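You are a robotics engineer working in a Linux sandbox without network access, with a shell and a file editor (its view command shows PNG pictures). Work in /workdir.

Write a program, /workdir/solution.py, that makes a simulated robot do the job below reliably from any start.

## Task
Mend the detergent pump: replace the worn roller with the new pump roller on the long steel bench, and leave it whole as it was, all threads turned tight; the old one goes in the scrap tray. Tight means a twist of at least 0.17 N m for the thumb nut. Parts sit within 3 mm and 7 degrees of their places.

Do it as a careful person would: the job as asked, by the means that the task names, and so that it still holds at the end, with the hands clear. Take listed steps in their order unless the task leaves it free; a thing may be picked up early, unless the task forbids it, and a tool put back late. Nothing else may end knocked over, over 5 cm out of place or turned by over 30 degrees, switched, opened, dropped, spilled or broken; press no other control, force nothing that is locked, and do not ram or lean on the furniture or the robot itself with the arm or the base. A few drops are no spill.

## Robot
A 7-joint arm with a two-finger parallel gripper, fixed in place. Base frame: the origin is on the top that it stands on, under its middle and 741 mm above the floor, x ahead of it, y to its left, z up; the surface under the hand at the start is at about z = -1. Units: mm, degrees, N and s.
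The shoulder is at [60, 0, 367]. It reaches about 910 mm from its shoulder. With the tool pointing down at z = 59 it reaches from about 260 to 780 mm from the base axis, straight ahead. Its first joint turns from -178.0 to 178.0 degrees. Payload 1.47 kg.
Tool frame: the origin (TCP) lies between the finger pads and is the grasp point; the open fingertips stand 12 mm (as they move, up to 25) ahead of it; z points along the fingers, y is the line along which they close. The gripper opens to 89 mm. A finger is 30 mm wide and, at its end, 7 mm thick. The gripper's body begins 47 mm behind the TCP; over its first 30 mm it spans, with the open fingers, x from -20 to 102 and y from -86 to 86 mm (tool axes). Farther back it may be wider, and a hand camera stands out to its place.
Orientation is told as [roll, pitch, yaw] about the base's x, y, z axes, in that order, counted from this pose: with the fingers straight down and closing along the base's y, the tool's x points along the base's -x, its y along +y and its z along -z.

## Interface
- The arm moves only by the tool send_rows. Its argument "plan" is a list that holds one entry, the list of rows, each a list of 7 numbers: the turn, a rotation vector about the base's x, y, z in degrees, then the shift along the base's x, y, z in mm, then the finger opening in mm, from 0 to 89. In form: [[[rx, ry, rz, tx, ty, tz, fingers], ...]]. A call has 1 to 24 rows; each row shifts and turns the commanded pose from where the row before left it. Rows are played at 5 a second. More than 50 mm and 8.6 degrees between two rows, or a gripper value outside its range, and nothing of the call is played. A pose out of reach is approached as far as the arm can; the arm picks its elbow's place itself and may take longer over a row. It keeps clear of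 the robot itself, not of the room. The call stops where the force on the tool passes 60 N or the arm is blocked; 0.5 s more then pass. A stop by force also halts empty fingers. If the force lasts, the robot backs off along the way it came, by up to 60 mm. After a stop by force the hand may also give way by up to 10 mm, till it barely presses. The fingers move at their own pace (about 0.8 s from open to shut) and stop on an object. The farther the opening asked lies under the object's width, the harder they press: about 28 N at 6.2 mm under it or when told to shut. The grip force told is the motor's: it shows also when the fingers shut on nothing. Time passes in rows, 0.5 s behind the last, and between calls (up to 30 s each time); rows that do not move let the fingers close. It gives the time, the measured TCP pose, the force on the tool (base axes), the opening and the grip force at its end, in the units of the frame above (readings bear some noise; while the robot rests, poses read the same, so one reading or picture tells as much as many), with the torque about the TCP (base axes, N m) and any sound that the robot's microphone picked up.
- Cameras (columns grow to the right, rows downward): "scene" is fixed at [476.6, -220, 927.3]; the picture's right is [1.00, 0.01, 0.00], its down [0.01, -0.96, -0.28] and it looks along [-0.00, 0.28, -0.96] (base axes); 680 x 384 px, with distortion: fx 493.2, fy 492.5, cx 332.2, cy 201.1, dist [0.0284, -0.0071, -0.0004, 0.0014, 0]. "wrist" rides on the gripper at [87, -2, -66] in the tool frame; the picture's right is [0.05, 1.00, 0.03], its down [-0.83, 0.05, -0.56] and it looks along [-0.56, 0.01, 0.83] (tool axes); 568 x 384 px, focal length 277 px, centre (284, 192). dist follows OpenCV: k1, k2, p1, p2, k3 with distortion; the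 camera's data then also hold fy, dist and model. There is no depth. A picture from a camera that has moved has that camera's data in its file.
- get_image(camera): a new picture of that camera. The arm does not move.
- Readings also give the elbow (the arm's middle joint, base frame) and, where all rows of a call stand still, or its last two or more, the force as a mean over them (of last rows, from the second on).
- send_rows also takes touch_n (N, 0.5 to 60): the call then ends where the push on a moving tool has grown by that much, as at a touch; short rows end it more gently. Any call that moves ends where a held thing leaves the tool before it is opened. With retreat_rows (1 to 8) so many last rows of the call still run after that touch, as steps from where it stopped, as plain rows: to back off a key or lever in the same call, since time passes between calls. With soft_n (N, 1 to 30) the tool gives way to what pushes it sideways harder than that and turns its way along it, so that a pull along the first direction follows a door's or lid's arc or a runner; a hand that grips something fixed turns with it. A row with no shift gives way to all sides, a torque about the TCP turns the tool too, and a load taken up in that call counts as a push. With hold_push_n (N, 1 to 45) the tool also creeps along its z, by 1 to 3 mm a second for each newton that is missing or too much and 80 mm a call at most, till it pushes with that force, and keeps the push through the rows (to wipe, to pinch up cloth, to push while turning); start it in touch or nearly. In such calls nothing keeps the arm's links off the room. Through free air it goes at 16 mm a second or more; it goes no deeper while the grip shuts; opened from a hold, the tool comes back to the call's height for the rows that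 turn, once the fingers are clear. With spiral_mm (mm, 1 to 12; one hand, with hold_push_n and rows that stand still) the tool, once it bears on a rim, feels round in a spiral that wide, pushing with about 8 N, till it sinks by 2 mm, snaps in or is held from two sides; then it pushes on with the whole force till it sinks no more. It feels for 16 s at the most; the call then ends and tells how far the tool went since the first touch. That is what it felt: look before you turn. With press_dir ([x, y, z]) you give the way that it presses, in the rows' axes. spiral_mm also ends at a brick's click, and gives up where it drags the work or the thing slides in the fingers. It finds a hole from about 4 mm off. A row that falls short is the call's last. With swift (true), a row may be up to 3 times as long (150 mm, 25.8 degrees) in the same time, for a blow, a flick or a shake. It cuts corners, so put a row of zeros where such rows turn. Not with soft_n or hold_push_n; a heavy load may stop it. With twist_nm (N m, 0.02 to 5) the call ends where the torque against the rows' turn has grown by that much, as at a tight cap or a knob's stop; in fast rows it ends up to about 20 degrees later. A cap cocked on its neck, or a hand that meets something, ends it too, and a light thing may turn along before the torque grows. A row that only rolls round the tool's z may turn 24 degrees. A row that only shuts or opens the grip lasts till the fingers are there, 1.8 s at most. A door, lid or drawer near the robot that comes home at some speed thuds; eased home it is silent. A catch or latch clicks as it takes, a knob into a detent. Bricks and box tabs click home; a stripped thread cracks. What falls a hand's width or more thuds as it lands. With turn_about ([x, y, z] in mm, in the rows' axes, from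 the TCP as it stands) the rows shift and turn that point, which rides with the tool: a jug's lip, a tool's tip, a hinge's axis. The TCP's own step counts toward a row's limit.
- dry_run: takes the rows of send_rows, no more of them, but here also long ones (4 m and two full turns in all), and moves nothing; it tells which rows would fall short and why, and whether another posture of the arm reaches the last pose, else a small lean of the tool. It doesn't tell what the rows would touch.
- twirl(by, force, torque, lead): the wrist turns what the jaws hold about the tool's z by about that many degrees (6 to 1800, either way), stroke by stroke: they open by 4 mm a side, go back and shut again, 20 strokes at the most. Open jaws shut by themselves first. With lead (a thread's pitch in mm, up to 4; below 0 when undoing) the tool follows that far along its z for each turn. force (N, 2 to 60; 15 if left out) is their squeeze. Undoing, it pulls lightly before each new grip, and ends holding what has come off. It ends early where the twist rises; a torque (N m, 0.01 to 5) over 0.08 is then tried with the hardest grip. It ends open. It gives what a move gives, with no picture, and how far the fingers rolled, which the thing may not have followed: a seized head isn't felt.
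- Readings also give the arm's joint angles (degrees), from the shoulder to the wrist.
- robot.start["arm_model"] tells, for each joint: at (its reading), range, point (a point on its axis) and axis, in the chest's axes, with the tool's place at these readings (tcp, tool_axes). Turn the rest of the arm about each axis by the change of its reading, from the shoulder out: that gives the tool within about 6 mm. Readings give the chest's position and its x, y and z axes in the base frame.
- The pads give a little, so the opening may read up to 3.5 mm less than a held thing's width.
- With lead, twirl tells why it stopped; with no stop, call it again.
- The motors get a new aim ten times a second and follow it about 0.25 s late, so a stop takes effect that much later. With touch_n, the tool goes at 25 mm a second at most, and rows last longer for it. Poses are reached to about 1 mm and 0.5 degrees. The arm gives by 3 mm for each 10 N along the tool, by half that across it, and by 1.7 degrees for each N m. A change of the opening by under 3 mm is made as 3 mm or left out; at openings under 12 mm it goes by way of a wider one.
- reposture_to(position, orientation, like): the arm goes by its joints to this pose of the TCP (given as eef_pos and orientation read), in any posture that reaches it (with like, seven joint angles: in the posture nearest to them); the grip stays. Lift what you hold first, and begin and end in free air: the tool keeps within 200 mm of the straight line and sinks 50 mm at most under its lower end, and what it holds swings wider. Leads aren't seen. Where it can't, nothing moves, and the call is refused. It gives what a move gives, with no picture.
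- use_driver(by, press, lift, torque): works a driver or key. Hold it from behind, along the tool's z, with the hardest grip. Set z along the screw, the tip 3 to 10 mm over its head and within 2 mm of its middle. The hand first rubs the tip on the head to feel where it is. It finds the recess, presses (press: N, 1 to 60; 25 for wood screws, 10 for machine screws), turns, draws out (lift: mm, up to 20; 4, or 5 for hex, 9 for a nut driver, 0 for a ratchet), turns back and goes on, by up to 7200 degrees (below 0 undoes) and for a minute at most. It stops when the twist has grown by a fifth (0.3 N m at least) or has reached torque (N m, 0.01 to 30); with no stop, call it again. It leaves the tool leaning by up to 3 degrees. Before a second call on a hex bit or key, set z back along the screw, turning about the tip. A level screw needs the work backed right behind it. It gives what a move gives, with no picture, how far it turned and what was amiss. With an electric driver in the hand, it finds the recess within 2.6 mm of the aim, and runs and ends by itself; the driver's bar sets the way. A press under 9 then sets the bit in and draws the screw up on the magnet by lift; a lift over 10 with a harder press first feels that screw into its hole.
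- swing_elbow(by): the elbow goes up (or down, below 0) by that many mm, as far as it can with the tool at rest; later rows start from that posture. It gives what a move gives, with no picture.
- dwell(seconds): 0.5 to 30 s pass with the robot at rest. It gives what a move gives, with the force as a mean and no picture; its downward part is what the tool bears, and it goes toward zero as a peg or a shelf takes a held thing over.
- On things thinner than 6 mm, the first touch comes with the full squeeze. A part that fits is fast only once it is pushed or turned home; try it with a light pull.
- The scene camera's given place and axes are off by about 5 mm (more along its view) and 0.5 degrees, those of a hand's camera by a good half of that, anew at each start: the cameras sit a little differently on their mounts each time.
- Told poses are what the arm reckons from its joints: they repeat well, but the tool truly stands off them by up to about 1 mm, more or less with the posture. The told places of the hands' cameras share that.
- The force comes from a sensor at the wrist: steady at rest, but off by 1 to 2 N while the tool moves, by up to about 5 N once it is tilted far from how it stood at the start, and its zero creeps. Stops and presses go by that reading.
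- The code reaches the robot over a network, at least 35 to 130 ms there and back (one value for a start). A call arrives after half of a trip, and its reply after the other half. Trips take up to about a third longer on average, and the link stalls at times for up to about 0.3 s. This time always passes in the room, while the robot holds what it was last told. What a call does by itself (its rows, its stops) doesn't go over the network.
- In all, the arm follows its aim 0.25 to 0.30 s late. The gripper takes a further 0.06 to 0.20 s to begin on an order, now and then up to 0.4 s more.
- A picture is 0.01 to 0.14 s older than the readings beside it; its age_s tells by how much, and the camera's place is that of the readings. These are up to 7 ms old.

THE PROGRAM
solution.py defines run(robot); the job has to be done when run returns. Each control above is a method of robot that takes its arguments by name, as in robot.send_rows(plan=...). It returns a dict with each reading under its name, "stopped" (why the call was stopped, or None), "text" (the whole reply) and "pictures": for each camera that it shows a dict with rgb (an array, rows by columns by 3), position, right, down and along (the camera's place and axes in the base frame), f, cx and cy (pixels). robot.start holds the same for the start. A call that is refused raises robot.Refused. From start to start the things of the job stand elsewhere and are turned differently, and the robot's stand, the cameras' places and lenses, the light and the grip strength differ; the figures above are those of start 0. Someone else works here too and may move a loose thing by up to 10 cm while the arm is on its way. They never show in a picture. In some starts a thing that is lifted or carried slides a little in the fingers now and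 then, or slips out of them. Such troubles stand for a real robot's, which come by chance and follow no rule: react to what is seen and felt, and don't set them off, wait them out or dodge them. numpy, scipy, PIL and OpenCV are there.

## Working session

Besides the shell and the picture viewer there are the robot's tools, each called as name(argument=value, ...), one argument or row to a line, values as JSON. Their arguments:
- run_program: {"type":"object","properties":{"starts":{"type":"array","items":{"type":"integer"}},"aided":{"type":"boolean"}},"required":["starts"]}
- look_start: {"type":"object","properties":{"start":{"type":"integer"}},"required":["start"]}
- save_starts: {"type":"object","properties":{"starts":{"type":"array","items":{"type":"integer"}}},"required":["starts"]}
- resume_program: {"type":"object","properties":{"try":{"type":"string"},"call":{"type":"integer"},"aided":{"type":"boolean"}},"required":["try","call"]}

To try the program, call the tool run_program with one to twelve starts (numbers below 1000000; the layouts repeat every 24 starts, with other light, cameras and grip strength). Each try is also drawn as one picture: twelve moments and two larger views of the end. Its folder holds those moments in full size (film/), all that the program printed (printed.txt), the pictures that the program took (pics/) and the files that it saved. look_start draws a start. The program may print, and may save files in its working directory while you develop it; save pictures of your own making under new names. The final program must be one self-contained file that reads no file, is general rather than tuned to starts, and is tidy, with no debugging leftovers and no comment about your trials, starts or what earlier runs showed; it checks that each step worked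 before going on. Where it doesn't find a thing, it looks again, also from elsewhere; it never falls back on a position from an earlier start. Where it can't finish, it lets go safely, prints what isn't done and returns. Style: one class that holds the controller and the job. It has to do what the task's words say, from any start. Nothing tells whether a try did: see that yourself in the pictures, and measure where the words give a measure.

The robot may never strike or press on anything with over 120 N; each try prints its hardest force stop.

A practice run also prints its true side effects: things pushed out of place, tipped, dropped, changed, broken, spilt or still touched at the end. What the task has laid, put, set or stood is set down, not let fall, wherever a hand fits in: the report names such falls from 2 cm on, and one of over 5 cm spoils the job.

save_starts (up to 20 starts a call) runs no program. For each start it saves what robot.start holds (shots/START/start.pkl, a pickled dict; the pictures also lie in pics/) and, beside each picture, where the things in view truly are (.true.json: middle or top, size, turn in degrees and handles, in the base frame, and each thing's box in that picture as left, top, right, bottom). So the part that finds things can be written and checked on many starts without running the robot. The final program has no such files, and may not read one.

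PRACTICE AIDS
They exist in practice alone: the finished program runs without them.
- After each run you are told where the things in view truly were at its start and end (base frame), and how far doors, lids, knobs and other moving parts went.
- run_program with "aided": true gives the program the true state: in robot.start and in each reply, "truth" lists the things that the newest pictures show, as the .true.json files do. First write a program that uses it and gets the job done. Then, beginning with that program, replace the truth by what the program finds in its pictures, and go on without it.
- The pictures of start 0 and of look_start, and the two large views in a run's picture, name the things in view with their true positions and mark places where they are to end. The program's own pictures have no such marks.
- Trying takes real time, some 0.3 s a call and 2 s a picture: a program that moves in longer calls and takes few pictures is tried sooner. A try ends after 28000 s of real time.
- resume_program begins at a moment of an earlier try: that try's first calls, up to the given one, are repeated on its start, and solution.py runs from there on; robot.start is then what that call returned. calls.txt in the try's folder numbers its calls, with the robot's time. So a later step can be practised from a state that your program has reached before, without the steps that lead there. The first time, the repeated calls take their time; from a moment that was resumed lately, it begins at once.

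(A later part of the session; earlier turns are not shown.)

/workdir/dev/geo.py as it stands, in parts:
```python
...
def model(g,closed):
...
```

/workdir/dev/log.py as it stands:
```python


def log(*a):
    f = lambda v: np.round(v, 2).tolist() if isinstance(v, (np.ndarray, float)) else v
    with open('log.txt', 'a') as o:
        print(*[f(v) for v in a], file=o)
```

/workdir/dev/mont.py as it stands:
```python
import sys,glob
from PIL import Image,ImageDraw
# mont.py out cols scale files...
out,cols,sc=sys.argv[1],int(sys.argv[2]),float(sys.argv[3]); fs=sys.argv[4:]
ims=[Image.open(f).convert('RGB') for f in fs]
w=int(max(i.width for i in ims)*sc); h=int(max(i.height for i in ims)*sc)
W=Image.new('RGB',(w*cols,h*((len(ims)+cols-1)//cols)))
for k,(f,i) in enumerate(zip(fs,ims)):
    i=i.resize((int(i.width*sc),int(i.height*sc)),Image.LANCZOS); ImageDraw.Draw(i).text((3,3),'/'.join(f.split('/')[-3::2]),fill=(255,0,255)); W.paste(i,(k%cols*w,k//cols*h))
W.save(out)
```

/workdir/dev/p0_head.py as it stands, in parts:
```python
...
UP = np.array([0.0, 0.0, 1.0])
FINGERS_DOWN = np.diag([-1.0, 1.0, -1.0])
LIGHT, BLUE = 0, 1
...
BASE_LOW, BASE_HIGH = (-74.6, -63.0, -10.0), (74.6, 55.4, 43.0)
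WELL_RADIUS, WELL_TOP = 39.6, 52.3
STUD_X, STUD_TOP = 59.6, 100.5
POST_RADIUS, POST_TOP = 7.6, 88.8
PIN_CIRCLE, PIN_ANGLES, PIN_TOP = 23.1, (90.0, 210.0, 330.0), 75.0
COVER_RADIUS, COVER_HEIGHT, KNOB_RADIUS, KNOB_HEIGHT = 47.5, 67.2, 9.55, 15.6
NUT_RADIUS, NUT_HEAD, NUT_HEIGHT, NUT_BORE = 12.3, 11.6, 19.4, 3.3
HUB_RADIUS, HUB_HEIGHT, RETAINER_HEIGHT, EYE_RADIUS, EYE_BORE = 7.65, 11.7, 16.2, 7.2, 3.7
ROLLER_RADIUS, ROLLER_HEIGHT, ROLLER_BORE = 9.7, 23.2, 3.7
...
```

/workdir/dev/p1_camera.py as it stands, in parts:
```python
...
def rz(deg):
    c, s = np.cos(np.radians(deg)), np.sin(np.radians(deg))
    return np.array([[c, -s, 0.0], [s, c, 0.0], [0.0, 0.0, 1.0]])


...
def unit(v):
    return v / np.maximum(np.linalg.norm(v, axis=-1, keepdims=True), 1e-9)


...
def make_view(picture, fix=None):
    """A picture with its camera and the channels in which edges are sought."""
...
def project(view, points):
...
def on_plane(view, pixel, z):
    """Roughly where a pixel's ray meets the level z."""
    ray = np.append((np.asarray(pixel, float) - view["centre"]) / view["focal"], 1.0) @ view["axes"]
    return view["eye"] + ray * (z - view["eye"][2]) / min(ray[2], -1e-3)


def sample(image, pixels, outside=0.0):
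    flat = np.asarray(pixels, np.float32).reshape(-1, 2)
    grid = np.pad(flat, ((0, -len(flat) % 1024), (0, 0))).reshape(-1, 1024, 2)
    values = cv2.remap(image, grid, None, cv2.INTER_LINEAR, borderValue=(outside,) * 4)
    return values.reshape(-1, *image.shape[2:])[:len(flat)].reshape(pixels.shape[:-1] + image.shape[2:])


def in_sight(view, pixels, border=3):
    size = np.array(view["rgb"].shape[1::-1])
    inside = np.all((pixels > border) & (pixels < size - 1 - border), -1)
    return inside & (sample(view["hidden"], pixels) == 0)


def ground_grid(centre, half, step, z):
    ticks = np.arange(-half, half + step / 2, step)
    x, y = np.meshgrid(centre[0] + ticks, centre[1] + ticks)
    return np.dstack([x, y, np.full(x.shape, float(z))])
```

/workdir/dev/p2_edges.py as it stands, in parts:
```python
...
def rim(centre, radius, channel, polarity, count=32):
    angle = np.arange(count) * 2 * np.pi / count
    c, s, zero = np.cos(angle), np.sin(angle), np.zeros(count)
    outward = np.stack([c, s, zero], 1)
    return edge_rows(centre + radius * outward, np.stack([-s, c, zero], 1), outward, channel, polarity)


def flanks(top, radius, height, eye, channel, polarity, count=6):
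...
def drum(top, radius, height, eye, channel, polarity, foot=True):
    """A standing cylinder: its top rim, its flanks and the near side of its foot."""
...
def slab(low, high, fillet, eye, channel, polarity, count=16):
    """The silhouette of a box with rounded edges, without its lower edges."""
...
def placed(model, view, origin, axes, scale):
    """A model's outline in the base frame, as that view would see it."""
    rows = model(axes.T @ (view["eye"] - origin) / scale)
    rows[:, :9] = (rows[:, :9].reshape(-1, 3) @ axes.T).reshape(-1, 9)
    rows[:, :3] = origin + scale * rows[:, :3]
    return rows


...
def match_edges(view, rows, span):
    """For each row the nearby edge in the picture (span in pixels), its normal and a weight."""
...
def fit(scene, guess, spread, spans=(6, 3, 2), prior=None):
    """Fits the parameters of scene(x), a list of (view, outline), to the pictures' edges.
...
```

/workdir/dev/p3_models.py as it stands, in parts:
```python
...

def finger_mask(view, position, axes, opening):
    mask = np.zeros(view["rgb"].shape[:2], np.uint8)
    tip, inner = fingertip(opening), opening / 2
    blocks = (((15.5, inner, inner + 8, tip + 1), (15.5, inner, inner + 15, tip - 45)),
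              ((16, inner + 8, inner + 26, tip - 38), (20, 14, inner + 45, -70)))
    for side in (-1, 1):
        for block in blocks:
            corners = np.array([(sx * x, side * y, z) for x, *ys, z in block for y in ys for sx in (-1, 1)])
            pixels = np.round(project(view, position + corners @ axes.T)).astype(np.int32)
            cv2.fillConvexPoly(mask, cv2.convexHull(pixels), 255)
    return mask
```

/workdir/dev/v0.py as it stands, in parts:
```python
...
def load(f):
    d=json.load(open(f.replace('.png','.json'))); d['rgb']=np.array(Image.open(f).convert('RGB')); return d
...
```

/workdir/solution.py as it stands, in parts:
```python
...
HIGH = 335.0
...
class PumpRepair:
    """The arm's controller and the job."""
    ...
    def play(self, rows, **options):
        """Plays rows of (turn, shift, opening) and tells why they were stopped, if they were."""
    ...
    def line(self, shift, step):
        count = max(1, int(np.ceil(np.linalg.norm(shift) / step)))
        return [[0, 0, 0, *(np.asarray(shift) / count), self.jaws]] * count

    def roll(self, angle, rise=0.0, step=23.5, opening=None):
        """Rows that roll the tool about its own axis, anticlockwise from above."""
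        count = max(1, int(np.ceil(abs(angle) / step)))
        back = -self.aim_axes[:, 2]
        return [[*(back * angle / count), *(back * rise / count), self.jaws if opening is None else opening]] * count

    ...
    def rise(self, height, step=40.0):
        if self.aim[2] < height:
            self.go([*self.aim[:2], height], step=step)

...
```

View /workdir/dev/a.png

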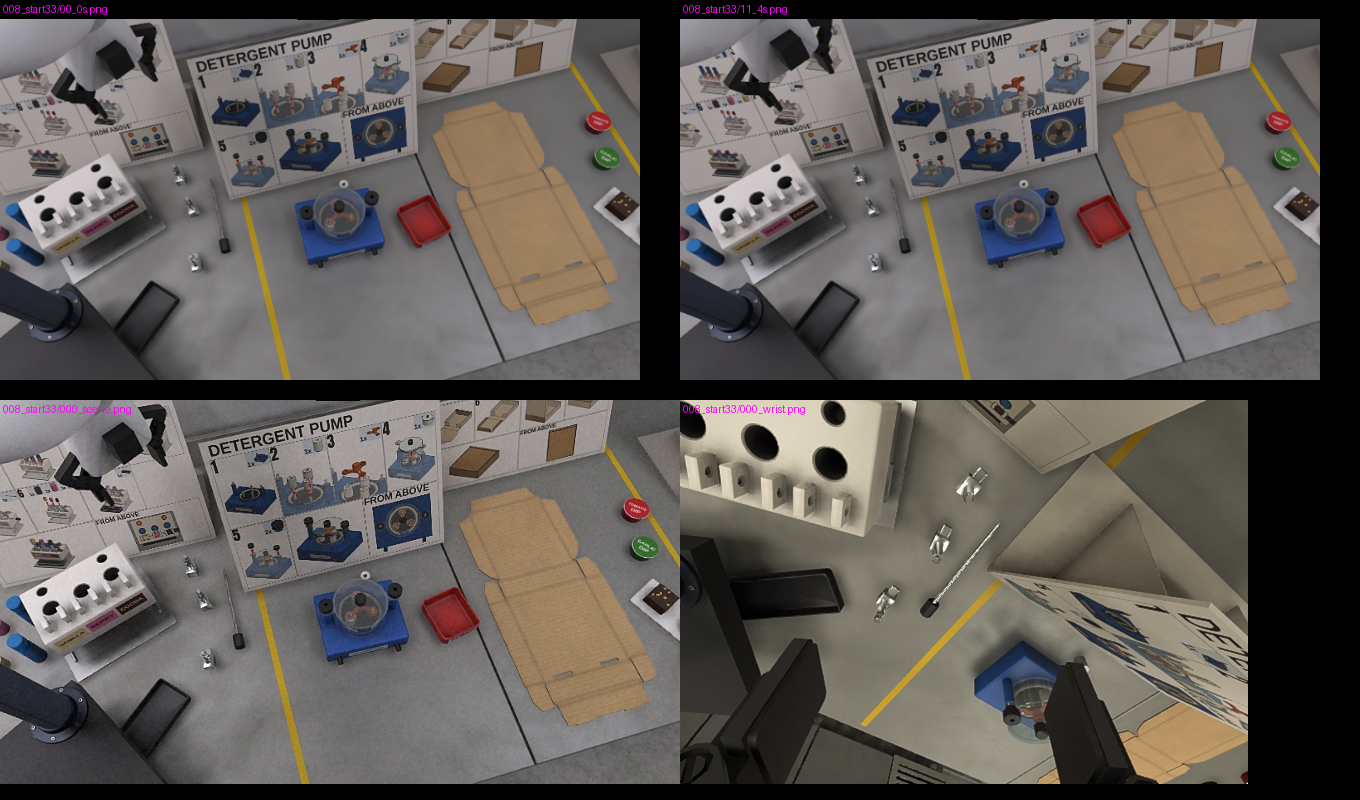

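```bash
cd /workdir && cat dev/p?_*.py dev/log.py > solution.py && cat >> solution.py <<'E'
def run(robot):
    j=PumpRepair(robot)
    def show(t): print(t, j.reading['stopped'], j.reading['eef_pos'], j.reading['joint angles'], j.reading['elbow'])
    show('start')
    print(robot.dry_run(plan=[[[0,0,-120,0,0,0,89]]])['text'][:400])
    j.rise(HIGH); show('rise')
    j.play(j.roll(-47)); show('roll')
    j.play(j.roll(-47,step=8)); show('roll slow')
    j.play(j.line(np.array([100,50,0]),48)); show('line')
    j.play(j.roll(-47)); show('roll')
    j.play(j.line(np.array([200,100,0]),48)); show('line')
    j.play(j.roll(-47)); show('roll')
E
```

```text
(no output)
```

run_program(
  starts=[33],
  aided=true,
)

```text
start 33: the program ran to its end; ended at 8 s after 8 calls; force stops 0; side effects: none; picture: runs/009_start33/film.png
truly, at the start (base frame, mm): pump roller middle [112.0, 618.0, 58.0], turned 56.0 degrees; pump roller middle [61.0, 716.0, 11.0], turned 156.0 degrees; pump roller middle [93.0, 655.0, 58.0], turned 56.0 degrees; roller retainer middle [108.0, 645.0, 79.0], turned 56.0 degrees; pump cover middle [113.0, 642.0, 78.0], turned 56.0 degrees; thumb nut middle [79.0, 590.0, 105.0], turned 56.0 degrees; thumb nut middle [147.0, 693.0, 107.0], turned 169.0 degrees; worn roller middle [135.0, 652.0, 58.0], turned 57.0 degrees; scrap tray top [234.0, 766.0, 3.0], turned 69.0 degrees; draw lever middle [-213.0, 500.0, 31.0], turned 54.0 degrees; ice cream tap middle [-234.0, 319.0, 68.0], turned 79.0 degrees; draw lever middle [-139.0, 468.0, 31.0], turned 68.0 degrees; leaflet middle [-421.0, 450.0, 131.0], turned 59.0 degrees; pivot pin middle [-90.0, 495.0, 5.0], turned -31.0 degrees; draw lever middle [-40.0, 396.0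, 31.0], turned 55.0 degrees; leaflet middle [-69.0, 763.0, 131.0], turned 59.0 degrees
truly, at the end (base frame, mm): pump roller middle [112.0, 618.0, 58.0], turned 56.0 degrees; pump roller middle [61.0, 716.0, 11.0], turned 156.0 degrees; pump roller middle [93.0, 655.0, 58.0], turned 56.0 degrees; roller retainer middle [108.0, 645.0, 79.0], turned 56.0 degrees; pump cover middle [113.0, 642.0, 78.0], turned 56.0 degrees; thumb nut middle [79.0, 590.0, 105.0], turned 56.0 degrees; thumb nut middle [147.0, 693.0, 107.0], turned 169.0 degrees; worn roller middle [135.0, 652.0, 58.0], turned 57.0 degrees; scrap tray top [234.0, 766.0, 3.0], turned 69.0 degrees; detergent pump middle [122.0, 636.0, 51.0], turned 56.0 degrees; leaflet middle [-69.0, 763.0, 131.0], turned 59.0 degrees; scrap tray middle [234.0, 766.0, 13.0], turned 69.0 degrees; pivot pin middle [-90.0, 495.0, 5.0], turned -31.0 degrees; draw lever middle [-40.0, 396.0, 31.0], turned 55.0 degrees; draw lever middle [-139.0, 468.0, 31.0], turned 68.0 degrees; pizza box left back ear middle [265.0, 868.0, 0.0], turned to 0.0 degrees (shut 90.0, open 0.0)
truly, parts that move: pizza box left back ear turns from 90 (shut) to 0 (open) degrees: 0 at the start, 0 to 0 on the way, 0 at the end
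start None [-204.2, 485.3, 315.8] [102.8, 17.0, 18.1, 98.1, -5.7, 65.8, -57.6] [15.1, 126.9, 632.8]
every row is in reach
rise None [-203.8, 485.0, 334.4] [102.5, 16.3, 18.4, 96.0, -5.5, 68.6, -57.8] [16.0, 123.1, 634.0]
roll stopped in row 2: the arm was blocked (arm near the robot's body); the commanded pose is now the measured one [-203.9, 485.2, 334.7] [102.0, 16.3, 19.0, 95.9, -5.7, 68.6, -57.4] [16.0, 123.9, 634.0]
roll slow stopped in row 3: the arm was blocked (arm near the robot's body); the commanded pose is now the measured one [-204.1, 485.0, 334.3] [102.5, 16.3, 18.5, 95.9, -5.5, 68.6, -46.4] [16.1, 122.9, 634.0]
line None [-104.9, 535.0, 333.9] [93.6, 17.7, 15.8, 93.8, -5.0, 69.2, -58.4] [37.0, 136.1, 630.9]
roll None [-104.4, 535.3, 334.6] [97.1, 17.4, 11.6, 93.8, -3.6, 69.2, -11.9] [33.0, 135.2, 631.0]
line None [95.3, 635.1, 334.0] [84.2, 34.6, 3.9, 67.7, -2.1, 77.9, -33.9] [78.0, 208.8, 578.0]
roll None [95.5, 635.4, 334.0] [88.4, 34.5, -2.6, 68.0, 1.7, 77.5, 11.3] [68.0, 209.0, 579.0]
```

```bash
cd /workdir; python3 - <<'E'
import json,numpy as np
for i in range(24):
    d=json.load(open(f'shots/{i}/pics/000_scene.true.json'))['things']
    c=[t for t in d if t['name']=='pump cover']; r=[t for t in d if t['name']=='pump roller' and t['centre'][2]<30]; tr=[t for t in d if t['name']=='scrap tray']
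    f=lambda p:(int(np.hypot(*p[:2])),int(np.degrees(np.arctan2(p[1],p[0]))))
    print(i,f(c[0]['centre']),c[0]['yaw'],[f(x['centre']) for x in r],f(tr[0]['top']),end=' | ')
E
python3 dev/mont.py dev/a.png 4 0.7 $(ls runs/008_start18/pics/*wrist.png | tail -n +2 | head -8) $(ls runs/008_start21/pics/*wrist.png | tail -n +2 | head -8)
```

```text
0 (484, 9) -22.0 [(304, 23)] (629, 0) | 1 (587, 38) 28.0 [(725, 28)] (752, 36) | 2 (558, -61) -73.0 [(449, -64)] (711, -70) | 3 (616, 74) 46.0 [(490, 60)] (771, 71) | 4 (478, 77) 73.0 [(290, 79)] (620, 76) | 5 (649, -60) -73.0 [(471, -59)] (766, -70) | 6 (492, -51) -83.0 [(454, -32)] (669, -53) | 7 (639, -33) -65.0 [(419, -46)] (789, -37) | 8 (575, -33) -61.0 [(407, -45)] (747, -32) | 9 (651, 80) 56.0 [(718, 85)] (800, 73) | 10 (527, 65) 50.0 [(387, 72)] (677, 67) | 11 (476, 56) 48.0 [(472, 41)] (636, 51) | 12 (597, 31) 14.0 [(515, 21)] (743, 28) | 13 (540, 65) 52.0 [(330, 62)] (693, 64) | 14 (489, 55) 19.0 [] (643, 50) | 15 (560, 60) 29.0 [(435, 55)] (730, 59) | 16 (500, 37) 4.0 [(456, 51)] (613, 24) | 17 (554, 63) 56.0 [(617, 49)] (713, 62) | 18 (631, -37) -65.0 [(473, -40)] (799, -42) | 19 (618, 63) 52.0 [(553, 51)] (777, 61) | 20 (350, 42) 15.0 [(545, 40)] (465, 23) | 21 (501, 71) 46.0 [(322, 65)] (625, 61) | 22 (584, -64) -82.0 [(751, -62)] (715, -68) | 23 (560, 9) -4.0 [(593, -11)] (709, 3) | 
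```

View /workdir/dev/a.png

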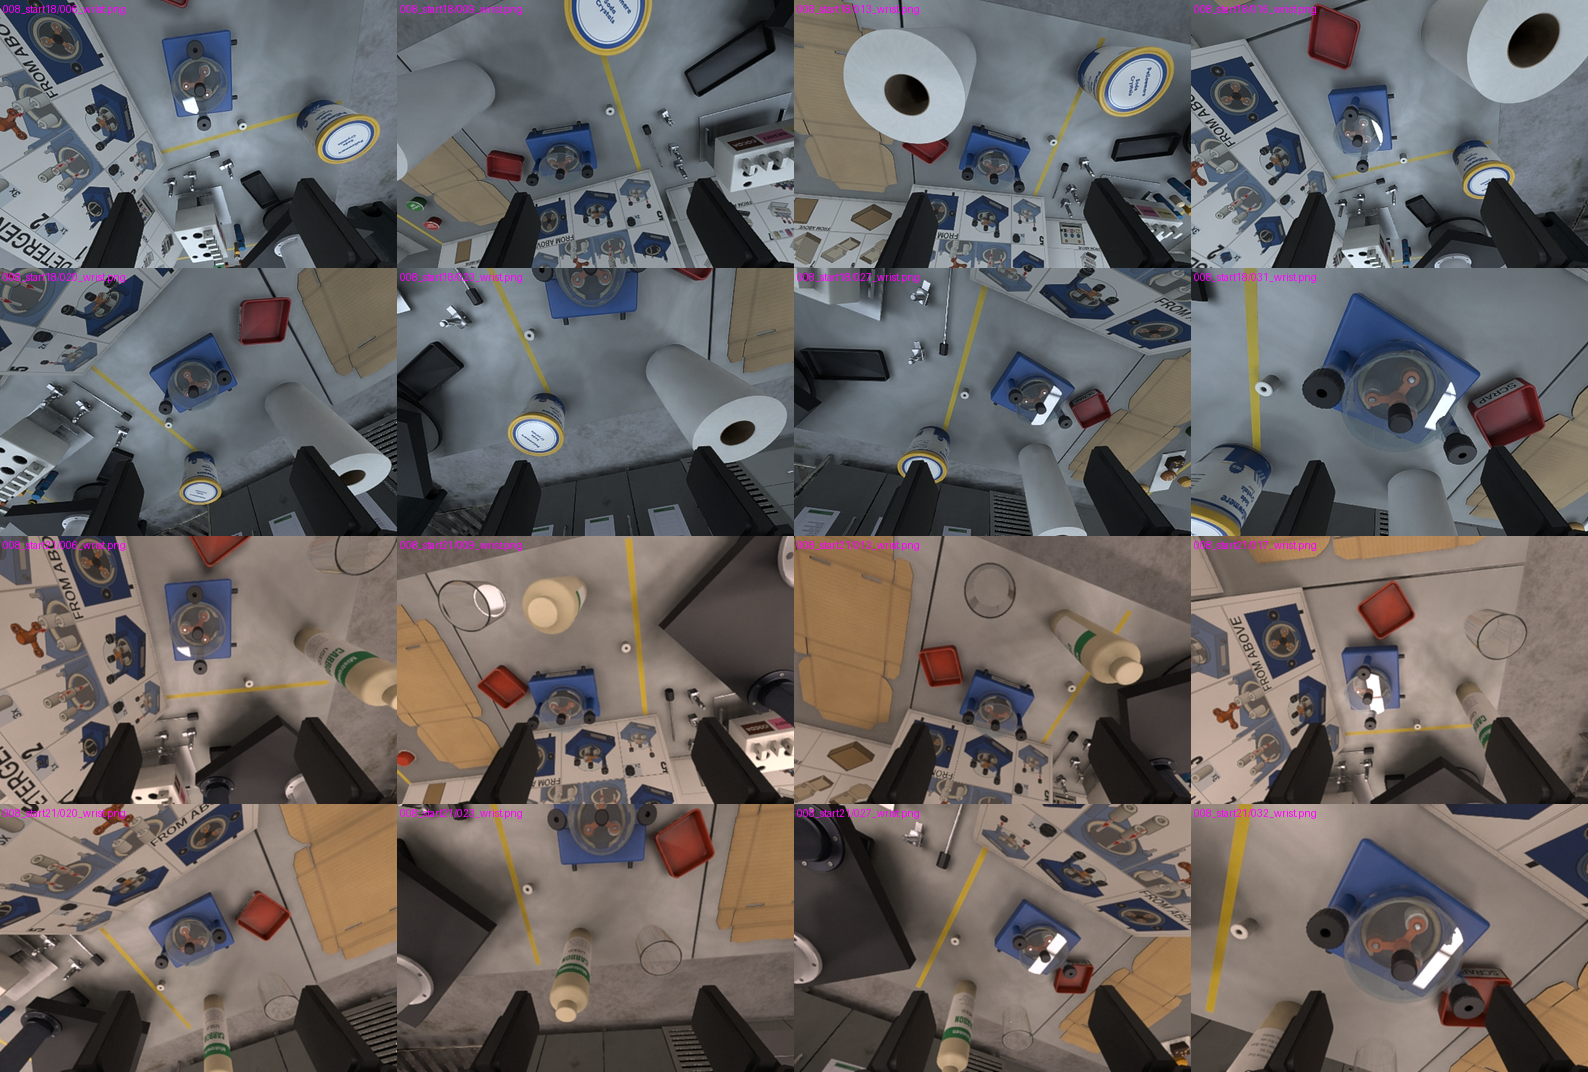

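```bash
cd /workdir && cat runs/008_start18/log.txt; cat > dev/off.py <<'E'
import sys,glob,json,re,ast,time
from PIL import Image
exec(''.join(open(f).read() for f in sorted(glob.glob('/workdir/dev/p[0-5]*_*.py'))))
def load(f):
    d=json.load(open(f.replace('.png','.json'))); d['rgb']=np.array(Image.open(f).convert('RGB')); return d
def getview(f,fix,opening=89):
    d=load(f); v=make_view(d,np.array(fix))
    # tool pose guessed from the camera (upright tool)
    s=load(re.sub(r'\d+_wrist','000_wrist',f))
    A0=np.array([s['right'],s['down'],s['along']]); A=np.array([d['right'],d['down'],d['along']])
    axes=A.T@A0@FINGERS_DOWN
    pos=np.array(d['position'])-axes@np.array([87,-1,-66.])
    v['hidden']=cv2.dilate(finger_mask(v,pos,axes,opening),np.ones((15,15))); v['tcp']=pos; v['tool']=axes
    return v
def logline(run,key):
    l=[l for l in open(run+'/log.txt') if l.startswith(key+' ')][-1]
    return [ast.literal_eval(t) for t in re.findall(r'\[[^\]]*\]|-?[\d.]+',l[len(key):])]
E
cat > dev/t_map.py <<'E'
exec(open('/workdir/dev/off.py').read())
def relief(views,centre,half=360,step=3.0):
    height=np.full(ground_grid(centre,half,step,0).shape[:2],-1.0)
    fields=[]
    for v in views:
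        lg=cv2.GaussianBlur(np.log(v['rgb']+20),(0,0),0.8)
        gx,gy=cv2.Sobel(lg,-1,1,0,scale=1/8),cv2.Sobel(lg,-1,0,1,scale=1/8)
        rows,cols=np.indices(lg.shape[:2]); x=(cols-v['centre'][0])/v['focal'][0]; y=(rows-v['centre'][1])/v['focal'][1]
        mag=np.hypot(gx,gy); k=mag.argmax(2)[...,None]
        gx,gy,mag=(np.take_along_axis(a,k,2)[...,0] for a in (gx,gy,mag))
        n=np.dstack([gx,gy,-gx*x-gy*y])@v['axes']
        ang=2*np.arctan2(n[...,1],n[...,0])
        noise=np.percentile(mag,30)
        w=np.clip((mag-2*noise)/(0.008+noise),0,1)
        f=cv2.GaussianBlur(np.dstack([w*np.cos(ang),w*np.sin(ang)]).astype(np.float32),(0,0),0.8)
        ok=(v['hidden']==0).astype(np.float32)
        fields.append(np.dstack([f*ok[...,None],ok]))
    for z in np.arange(0,290,5.0):
        tot=0
        for v,f in zip(views,fields):
            K=np.array([[v['focal'][0],0,v['centre'][0]],[0,v['focal'][1],v['centre'][1]],[0,0,1]])
            H=K@v['axes']@np.column_stack([[step,0,0],[0,step,0],centre+[-half,-half,z]-v['eye']])
            tot=tot+cv2.warpPerspective(f,H,height.shape,flags=cv2.INTER_LINEAR|cv2.WARP_INVERSE_MAP)
        n=tot[...,2]; a=np.hypot(tot[...,0],tot[...,1])
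        hit=(a>0.6*n+0.7)&(n>2.5)
        lab,c=ndimage.label(hit,np.ones((3,3))); sz=np.bincount(lab.ravel()); hit&=sz[lab]>=4
        height[hit]=z
    return height
tiles=[]
for s in (1,5,15,18,20,21):
    run=f'runs/008_start{s}'; sh,o,yaw,sc,fix=logline(run,'near'); o=np.array(o)
    vs=[getview(f,fix) for f in sorted(glob.glob(run+'/pics/*wrist.png'))[1:8]]
    t=time.time(); h=relief(vs,o); print(s,time.time()-t)
    g=ground_grid(o,360,3.0,o[2]); st=[]
    for v in vs:
        p=project(v,g); im=sample(v['rgb'],p); im[~in_sight(v,p)]=np.nan; st.append(im)
    im=np.nan_to_num(np.nanmedian(st,0)).astype(np.uint8)
    col=cv2.applyColorMap(np.clip(h/290*255,0,255).astype(np.uint8),cv2.COLORMAP_JET)[...,::-1]
    im[h>=0]=col[h>=0]
    im=cv2.resize(im[::-1],None,fx=2,fy=2,interpolation=cv2.INTER_NEAREST)
    tiles.append(np.array(Image.fromarray(im).rotate(-yaw)))
Image.fromarray(np.vstack([np.hstack(tiles[:3]),np.hstack(tiles[3:])])).save('dev/a.png')
E
python3 dev/t_map.py 2>&1 | grep -v -i warn
```

```text
spot [0.87, 0.77]
far 0.82 [498.92, -389.71, 0.89] 294.56 1.03 [-0.58, 0.1, 2.6, 0.06, 0.3, -0.06]
near 0.78 [498.71, -389.4, 0.87] 294.76 1.03 [-1.08, 0.42, 2.84, 0.0, 0.21, 0.06]
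touch [-0.71, -0.1, -6.97] 40.5
  im=np.nan_to_num(np.nanmedian(st,0)).astype(np.uint8)
1 0.6597714424133301
5 0.6302065849304199
15 0.6221451759338379
18 0.6296584606170654
20 0.6024167537689209
21 0.6269752979278564
```

View /workdir/dev/a.png

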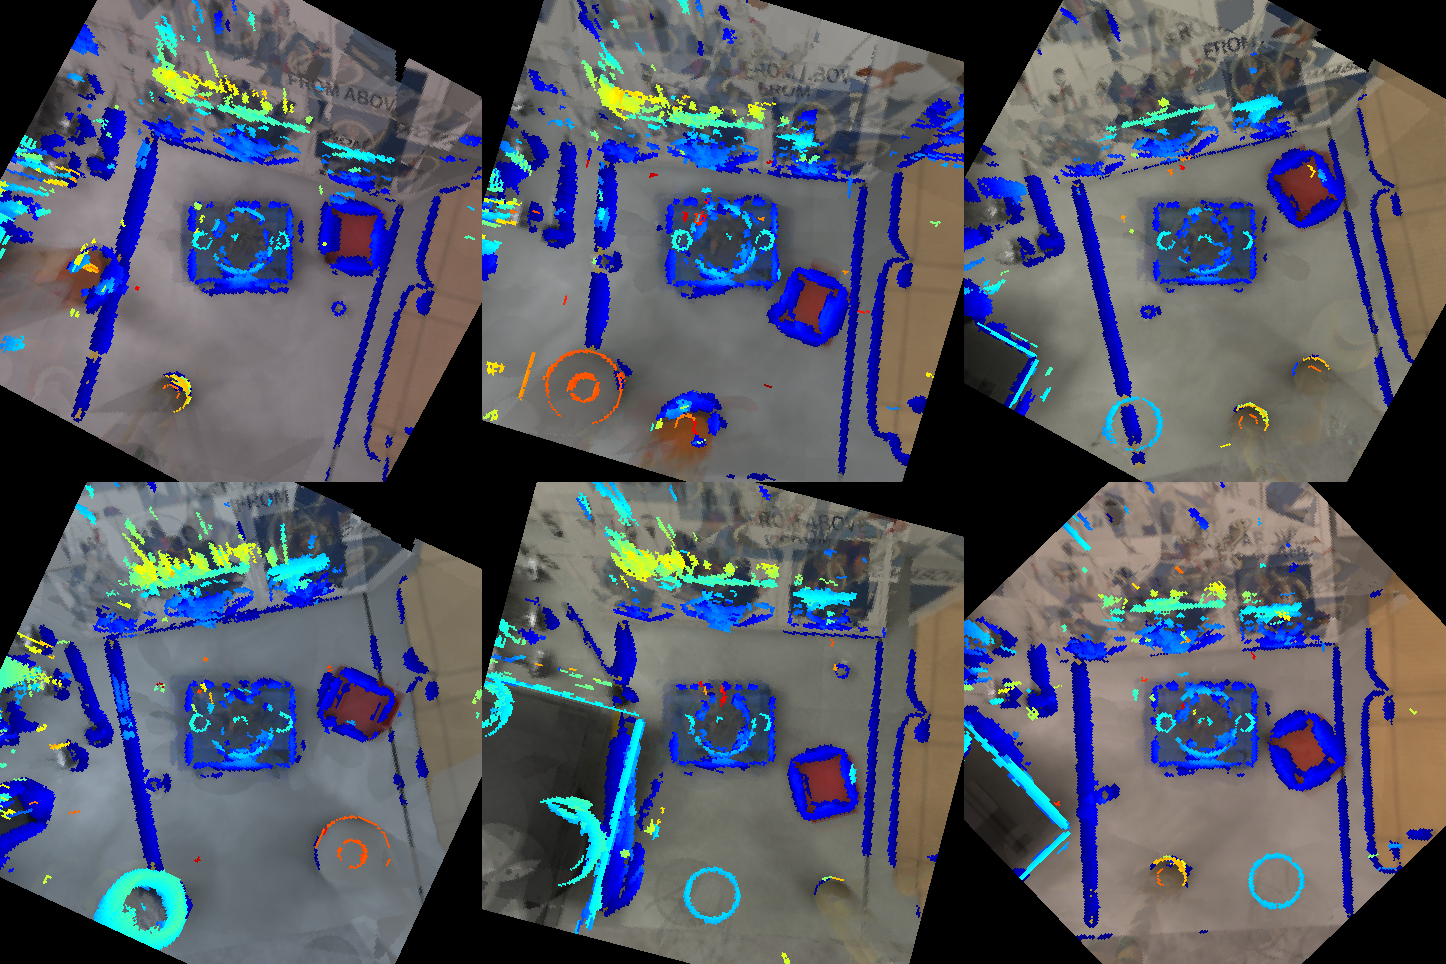

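```bash
cd /workdir && P=runs/005_start0/pics; python3 dev/mont.py dev/a.png 3 1 $P/077_wrist.png $P/084_wrist.png $P/105_wrist.png $P/116_wrist.png $P/124_wrist.png $P/128_wrist.png $P/130_wrist.png $P/132_wrist.png $P/134_wrist.png
```

```text
(no output)
```

View /workdir/dev/a.png

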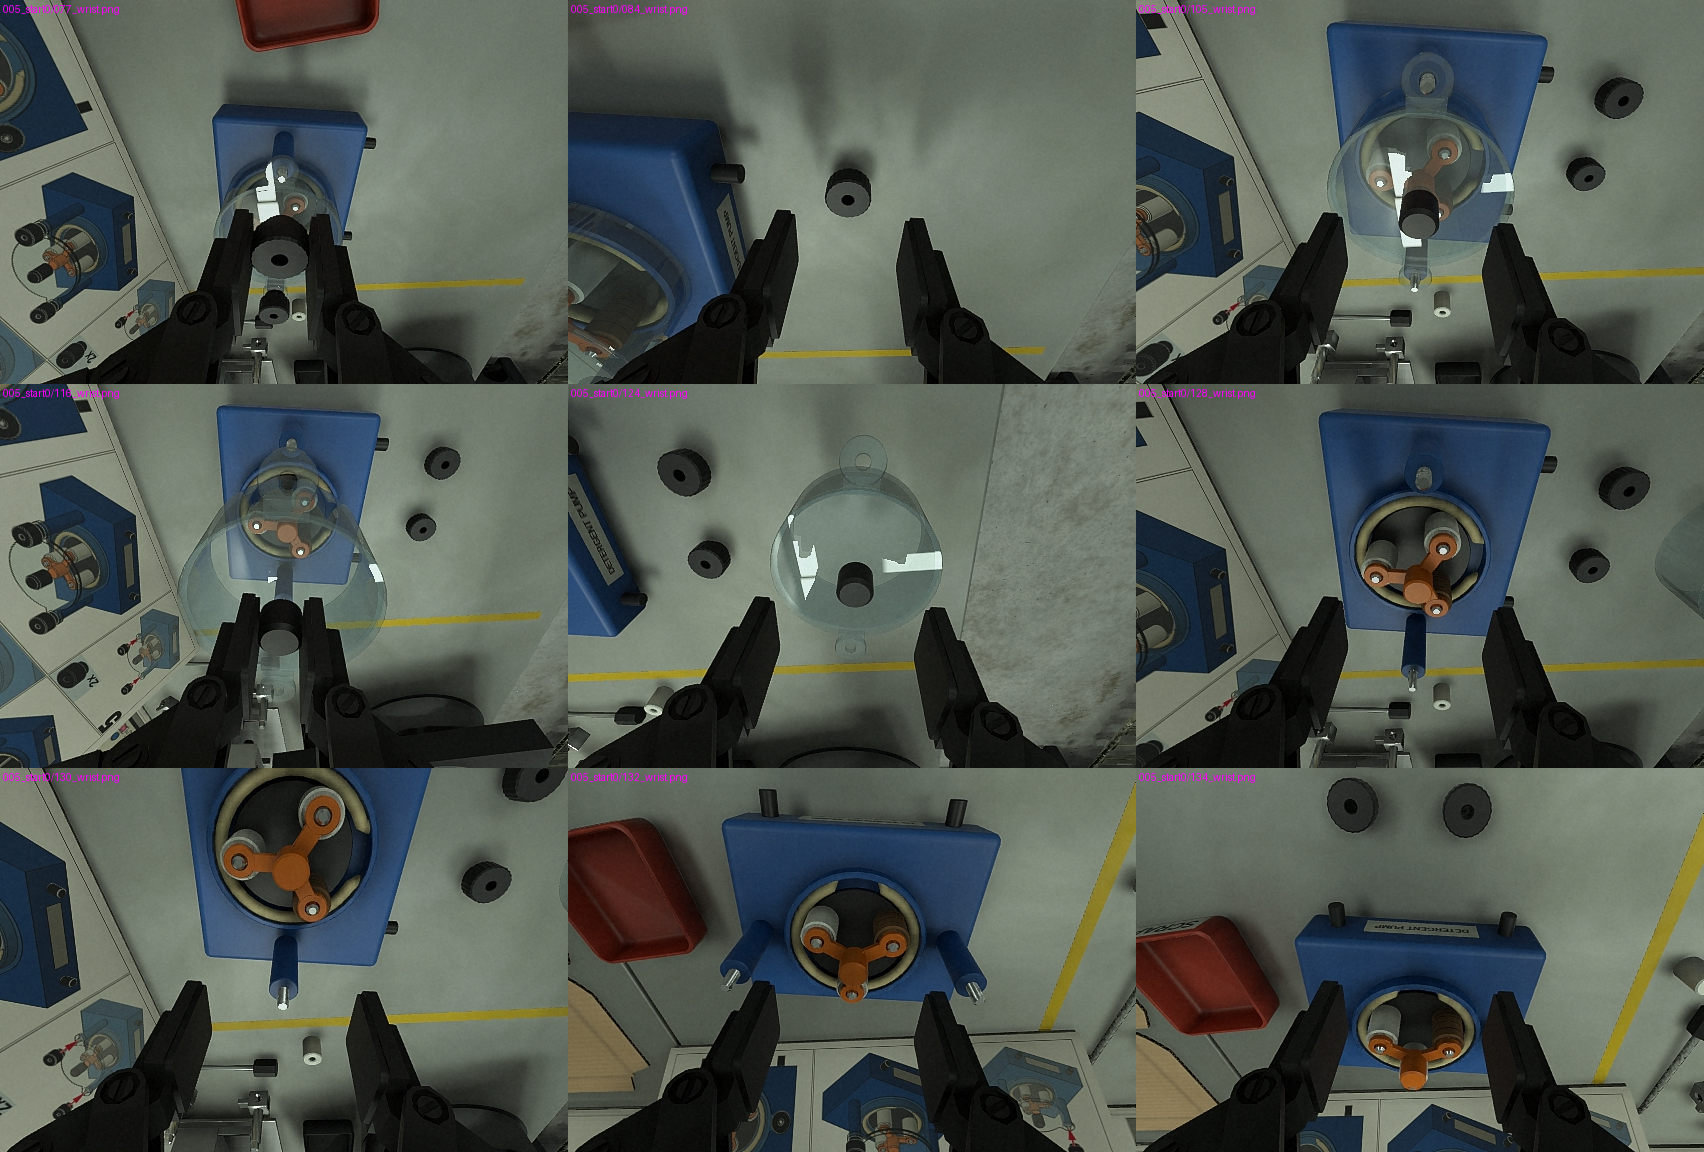

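```bash
cd /workdir && cat > dev/p3_models.py <<'E'


# ---------------------------------------------------------------- the things' outlines
# A loose part has its origin in the middle of its top face.

def moved(model, origin):
    def outline(eye):
        rows = model(eye - origin)
        rows[:, :3] += origin
        return rows
    return outline


def pin_place(angle, z):
    return rz(angle) @ np.array([PIN_CIRCLE, 0.0, z])


def base_outline(eye):
    rows = slab(BASE_LOW, BASE_HIGH, 4.2, eye, BLUE, 1)
    rows[rows[:, 2] < 8, 11] = 0
    return np.vstack([rows, rim(WELL_TOP * UP, WELL_RADIUS, BLUE, -1)])


def posts_outline(eye):
    return np.vstack([flanks(np.array([x, 0, POST_TOP - 2]), POST_RADIUS, 42, eye, LIGHT, -1, 8)
                      for x in (-STUD_X, STUD_X)])


def nut_outline(eye):
    return np.vstack([drum(0 * UP, NUT_RADIUS, NUT_HEAD, eye, LIGHT, -1), rim(0 * UP, NUT_BORE, LIGHT, -1, 16)])


def knob_outline(eye):
    return drum(0 * UP, KNOB_RADIUS, KNOB_HEIGHT, eye, LIGHT, -1)


def cover_outline(eye):
    rows = [knob_outline(eye), rim(-KNOB_HEIGHT * UP, COVER_RADIUS, LIGHT, 0)]
    for x in (-STUD_X, STUD_X):
        middle = np.array([x, 0.0, -KNOB_HEIGHT])
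        ear = rim(middle, EAR_RADIUS, LIGHT, 0)
        ear[:, 11] = np.hypot(ear[:, 0], ear[:, 1]) > COVER_RADIUS + 5
        hole = rim(middle, EAR_BORE, LIGHT, 0, 16)
        rows += [ear, hole]
    return np.vstack(rows)


def retainer_outline(eye):
    rows = [drum(0 * UP, HUB_RADIUS, HUB_HEIGHT, eye, BLUE, -1, foot=False)]
    for angle in PIN_ANGLES:
        middle = pin_place(angle, -HUB_HEIGHT)
        ring = rim(middle, EYE_RADIUS, BLUE, -1, 24)
        ring[:, 11] = ring[:, 6:8] @ unit(middle[:2]) > -0.7
        near = np.sum((eye - ring[:, :3]) * ring[:, 6:9], 1) > 0
        ring[near, 2] = -RETAINER_HEIGHT
        rows += [ring, rim(middle, EYE_BORE, BLUE, 1, 12)]
    return np.vstack(rows)


def roller_outline(eye):
    return np.vstack([drum(0 * UP, ROLLER_RADIUS, ROLLER_HEIGHT, eye, LIGHT, 0),
                      rim(0 * UP, ROLLER_BORE, LIGHT, -1, 16)])


def fingertip(opening):
    """How far the fingertips stand ahead of the TCP."""
    return float(np.interp(opening, (0, 18, 30, 45, 65, 89), (24.3, 24.9, 24.6, 23.2, 19.5, 12.0)))


def finger_mask(view, position, axes, opening):
    mask = np.zeros(view["rgb"].shape[:2], np.uint8)
    tip, inner = fingertip(opening), opening / 2
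    blocks = (((15.5, inner, inner + 8, tip + 1), (15.5, inner, inner + 15, tip - 45)),
              ((16, inner + 8, inner + 26, tip - 38), (20, 14, inner + 45, -70)))
    for side in (-1, 1):
        for block in blocks:
            corners = np.array([(sx * x, side * y, z) for x, *ys, z in block for y in ys for sx in (-1, 1)])
            pixels = np.round(project(view, position + corners @ axes.T)).astype(np.int32)
            cv2.fillConvexPoly(mask, cv2.convexHull(pixels), 255)
    return mask
E
sed -i 's/^NUT_RADIUS, NUT_HEAD/EAR_RADIUS, EAR_BORE = 10.6, 4.3\nNUT_RADIUS, NUT_HEAD/' dev/p0_head.py
cat >> dev/off.py <<'E'
def overlay(v,outlines,sc=4,size=130,centre=None,mask=False):
    rows=np.vstack(outlines); rows=rows[rows[:,11]>0]; p=project(v,rows[:,:3])
    c=np.round((p.min(0)+p.max(0))/2 if centre is None else centre).astype(int)
    img=v['rgb'].copy()
    if mask: img[...,2]+=(v['hidden']>0)*50
    im=cv2.getRectSubPix(np.clip(255*(img/255)**0.7,0,255).astype(np.uint8),(size+1,size+1),(float(c[0]),float(c[1])))
    im=cv2.resize(im,None,fx=sc,fy=sc,interpolation=cv2.INTER_CUBIC)
    f,n,w,vis=match_edges(v,rows,2); ok=(np.abs(np.sum((p-f)*n,1))<1)&(w>0.5)
    for q,o,s in zip((p-c+size/2+0.5)*sc,ok,vis):
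        if s: cv2.circle(im,(int(q[0]),int(q[1])),1,(0,255,0) if o else (255,0,255),-1)
    return im
def sheet(tiles,cols,out='/workdir/dev/a.png',size=None):
    size=size or tiles[0].shape[0]
    tiles=[cv2.resize(t,(size,size),interpolation=cv2.INTER_AREA) for t in tiles]
    tiles+= [np.zeros_like(tiles[0])]*(-len(tiles)%cols)
    Image.fromarray(np.vstack([np.hstack(tiles[i:i+cols]) for i in range(0,len(tiles),cols)])).save(out)
E
sed -i "s/v\['hidden'\]=cv2.dilate(finger_mask(v,pos,axes,opening),np.ones((15,15)))/v['hidden']=finger_mask(v,pos,axes,opening)/" dev/off.py
cat > dev/t_mod.py <<'E'
exec(open('/workdir/dev/off.py').read())
fix=[0.89,1.69,3.25,-0.08,0.09,0.5]; P='runs/005_start0/pics/%03d_wrist.png'; T=[]
np.set_printoptions(precision=2,suppress=True)
def one(n,op,model,px,z,yaws,size=130,sc=4):
    v=getview(P%n,fix,op); o=on_plane(v,px,z); best=None
    for yaw in yaws:
        x,sh=fit(lambda x:[(v,placed(model,v,x[:3],rz(x[3]),0.99))],[*o,yaw],[5,5,3,10],(6,4,3,2))
        if best is None or sh[0]>best[1]: best=x,sh[0]
    x=best[0]; print(n,model.__name__,x,round(best[1],2),v['tcp']); T.append(overlay(v,[placed(model,v,x[:3],rz(x[3]),0.99)],sc,size,mask=True))
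one(124,65,cover_outline,(287,208),66,[-40,-30,-22,-10,0],260,2)
one(128,65,retainer_outline,(283,203),85,[-22])
one(130,65,retainer_outline,(292,104),85,[-22],174,3)
one(130,65,roller_outline,(312,290),22,[0],64,8)
one(77,25,nut_outline,(280,258),150,[0],260,2)
one(116,19,cover_outline,(281,256),150,[-22],260,2)
sheet(T,3)
E
python3 dev/t_mod.py
```

```text
Traceback (most recent call last):
  File "/workdir/dev/t_mod.py", line 10, in <module>
    one(124,65,cover_outline,(287,208),66,[-40,-30,-22,-10,0],260,2)
    ~~~^^^^^^^^^^^^^^^^^^^^^^^^^^^^^^^^^^^^^^^^^^^^^^^^^^^^^^^^^^^^^
  File "/workdir/dev/t_mod.py", line 5, in one
    v=getview(P%n,fix,op); o=on_plane(v,px,z); best=None
  File "<string>", line 9, in getview
  File "<string>", line 5, in load
FileNotFoundError: [Errno 2] No such file or directory: 'runs/005_start0/pics/000_wrist.json'
```

View /workdir/dev/a.png

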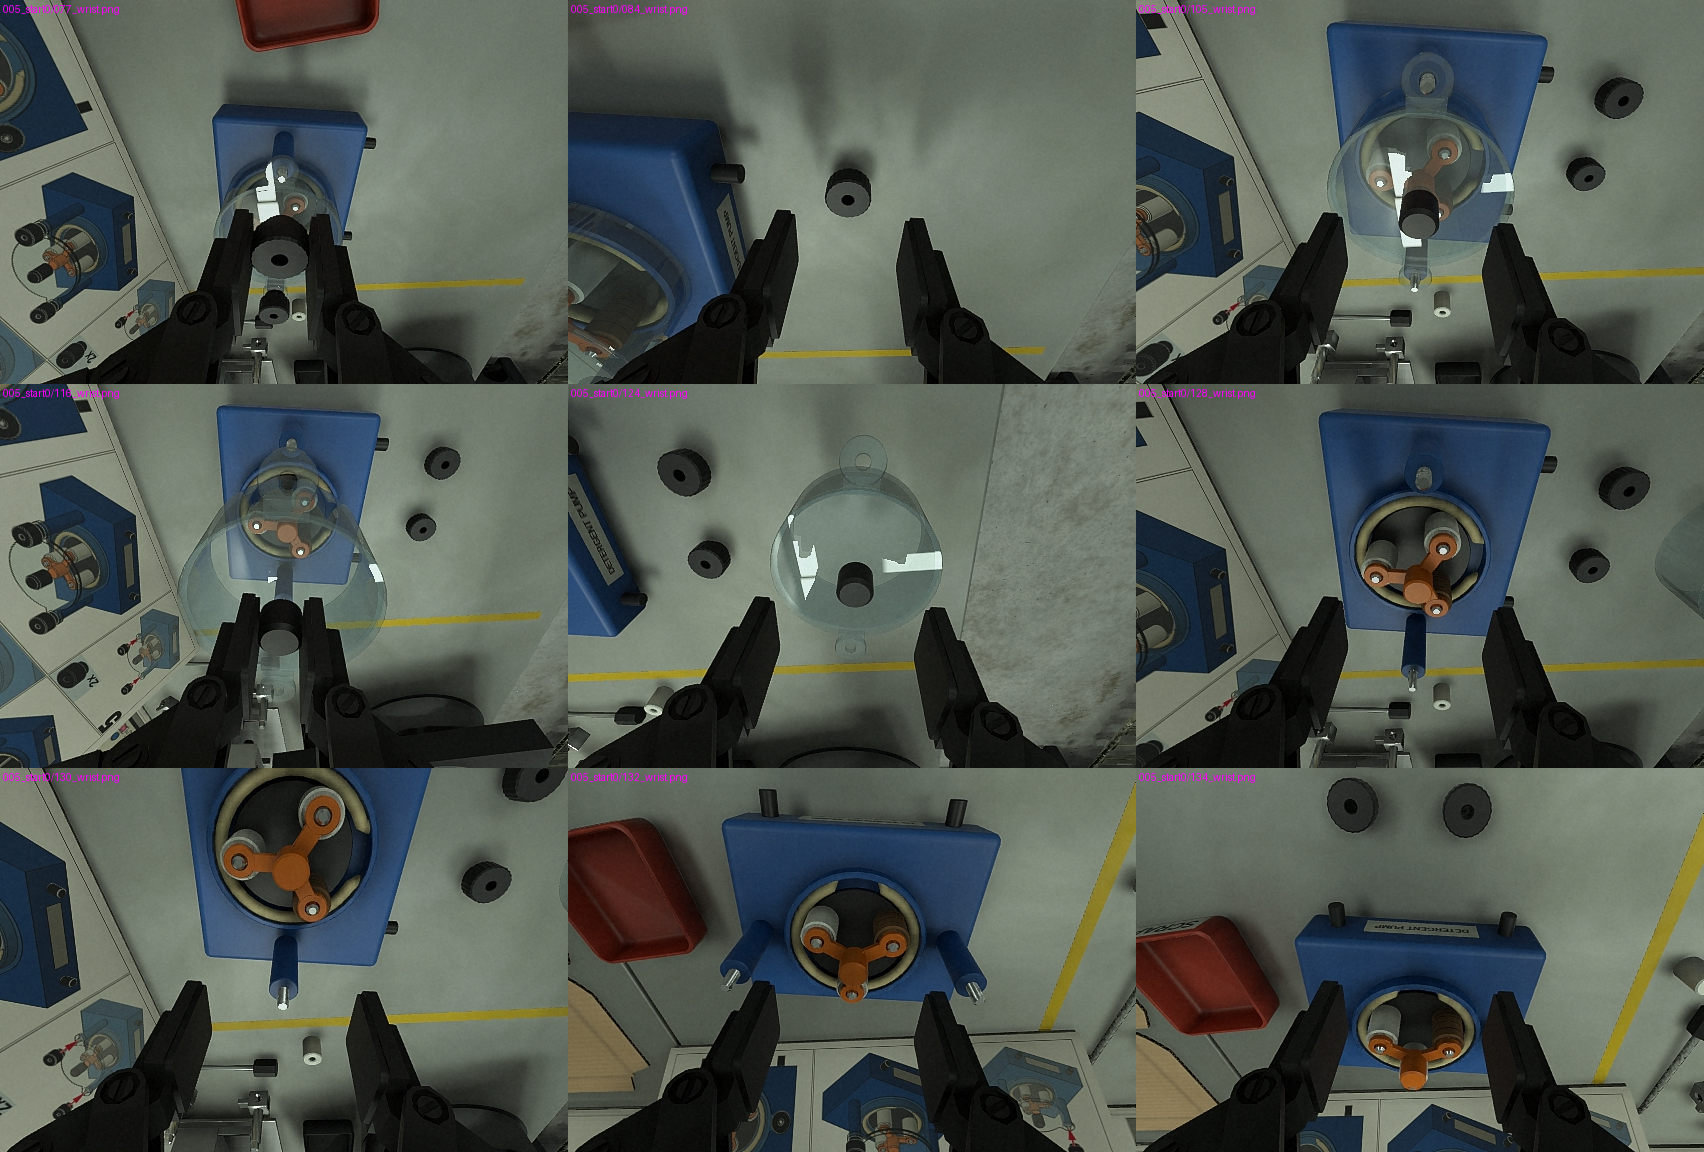

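```bash
cd /workdir && sed -i "s|    s=load(re.sub(r'\\\\d+_wrist','000_wrist',f))|    z=re.sub(r'\\\\d+_wrist','000_wrist',f); s=load(z if glob.glob(z) else '/workdir/start0/pics/000_wrist.png')|" dev/off.py && python3 dev/t_mod.py
```

```text
124 cover_outline [ 391.5  -139.07   63.08  -21.66] 0.73 [ 393.46 -137.11  110.42]
128 retainer_outline [479.    75.87  81.86 -21.16] 0.7 [480.32  75.25 129.79]
130 retainer_outline [478.63  75.77  81.26 -21.68] 0.93 [432.03  95.61 130.47]
130 roller_outline [282.05 118.41  21.34   0.  ] 0.81 [432.03  95.61 130.47]
77 nut_outline [526.27  55.24 153.22  -0.01] 0.63 [534.12  52.77 172.77]
116 cover_outline [447.18  89.42 152.72 -22.81] 0.26 [480.32  76.12 199.59]
```

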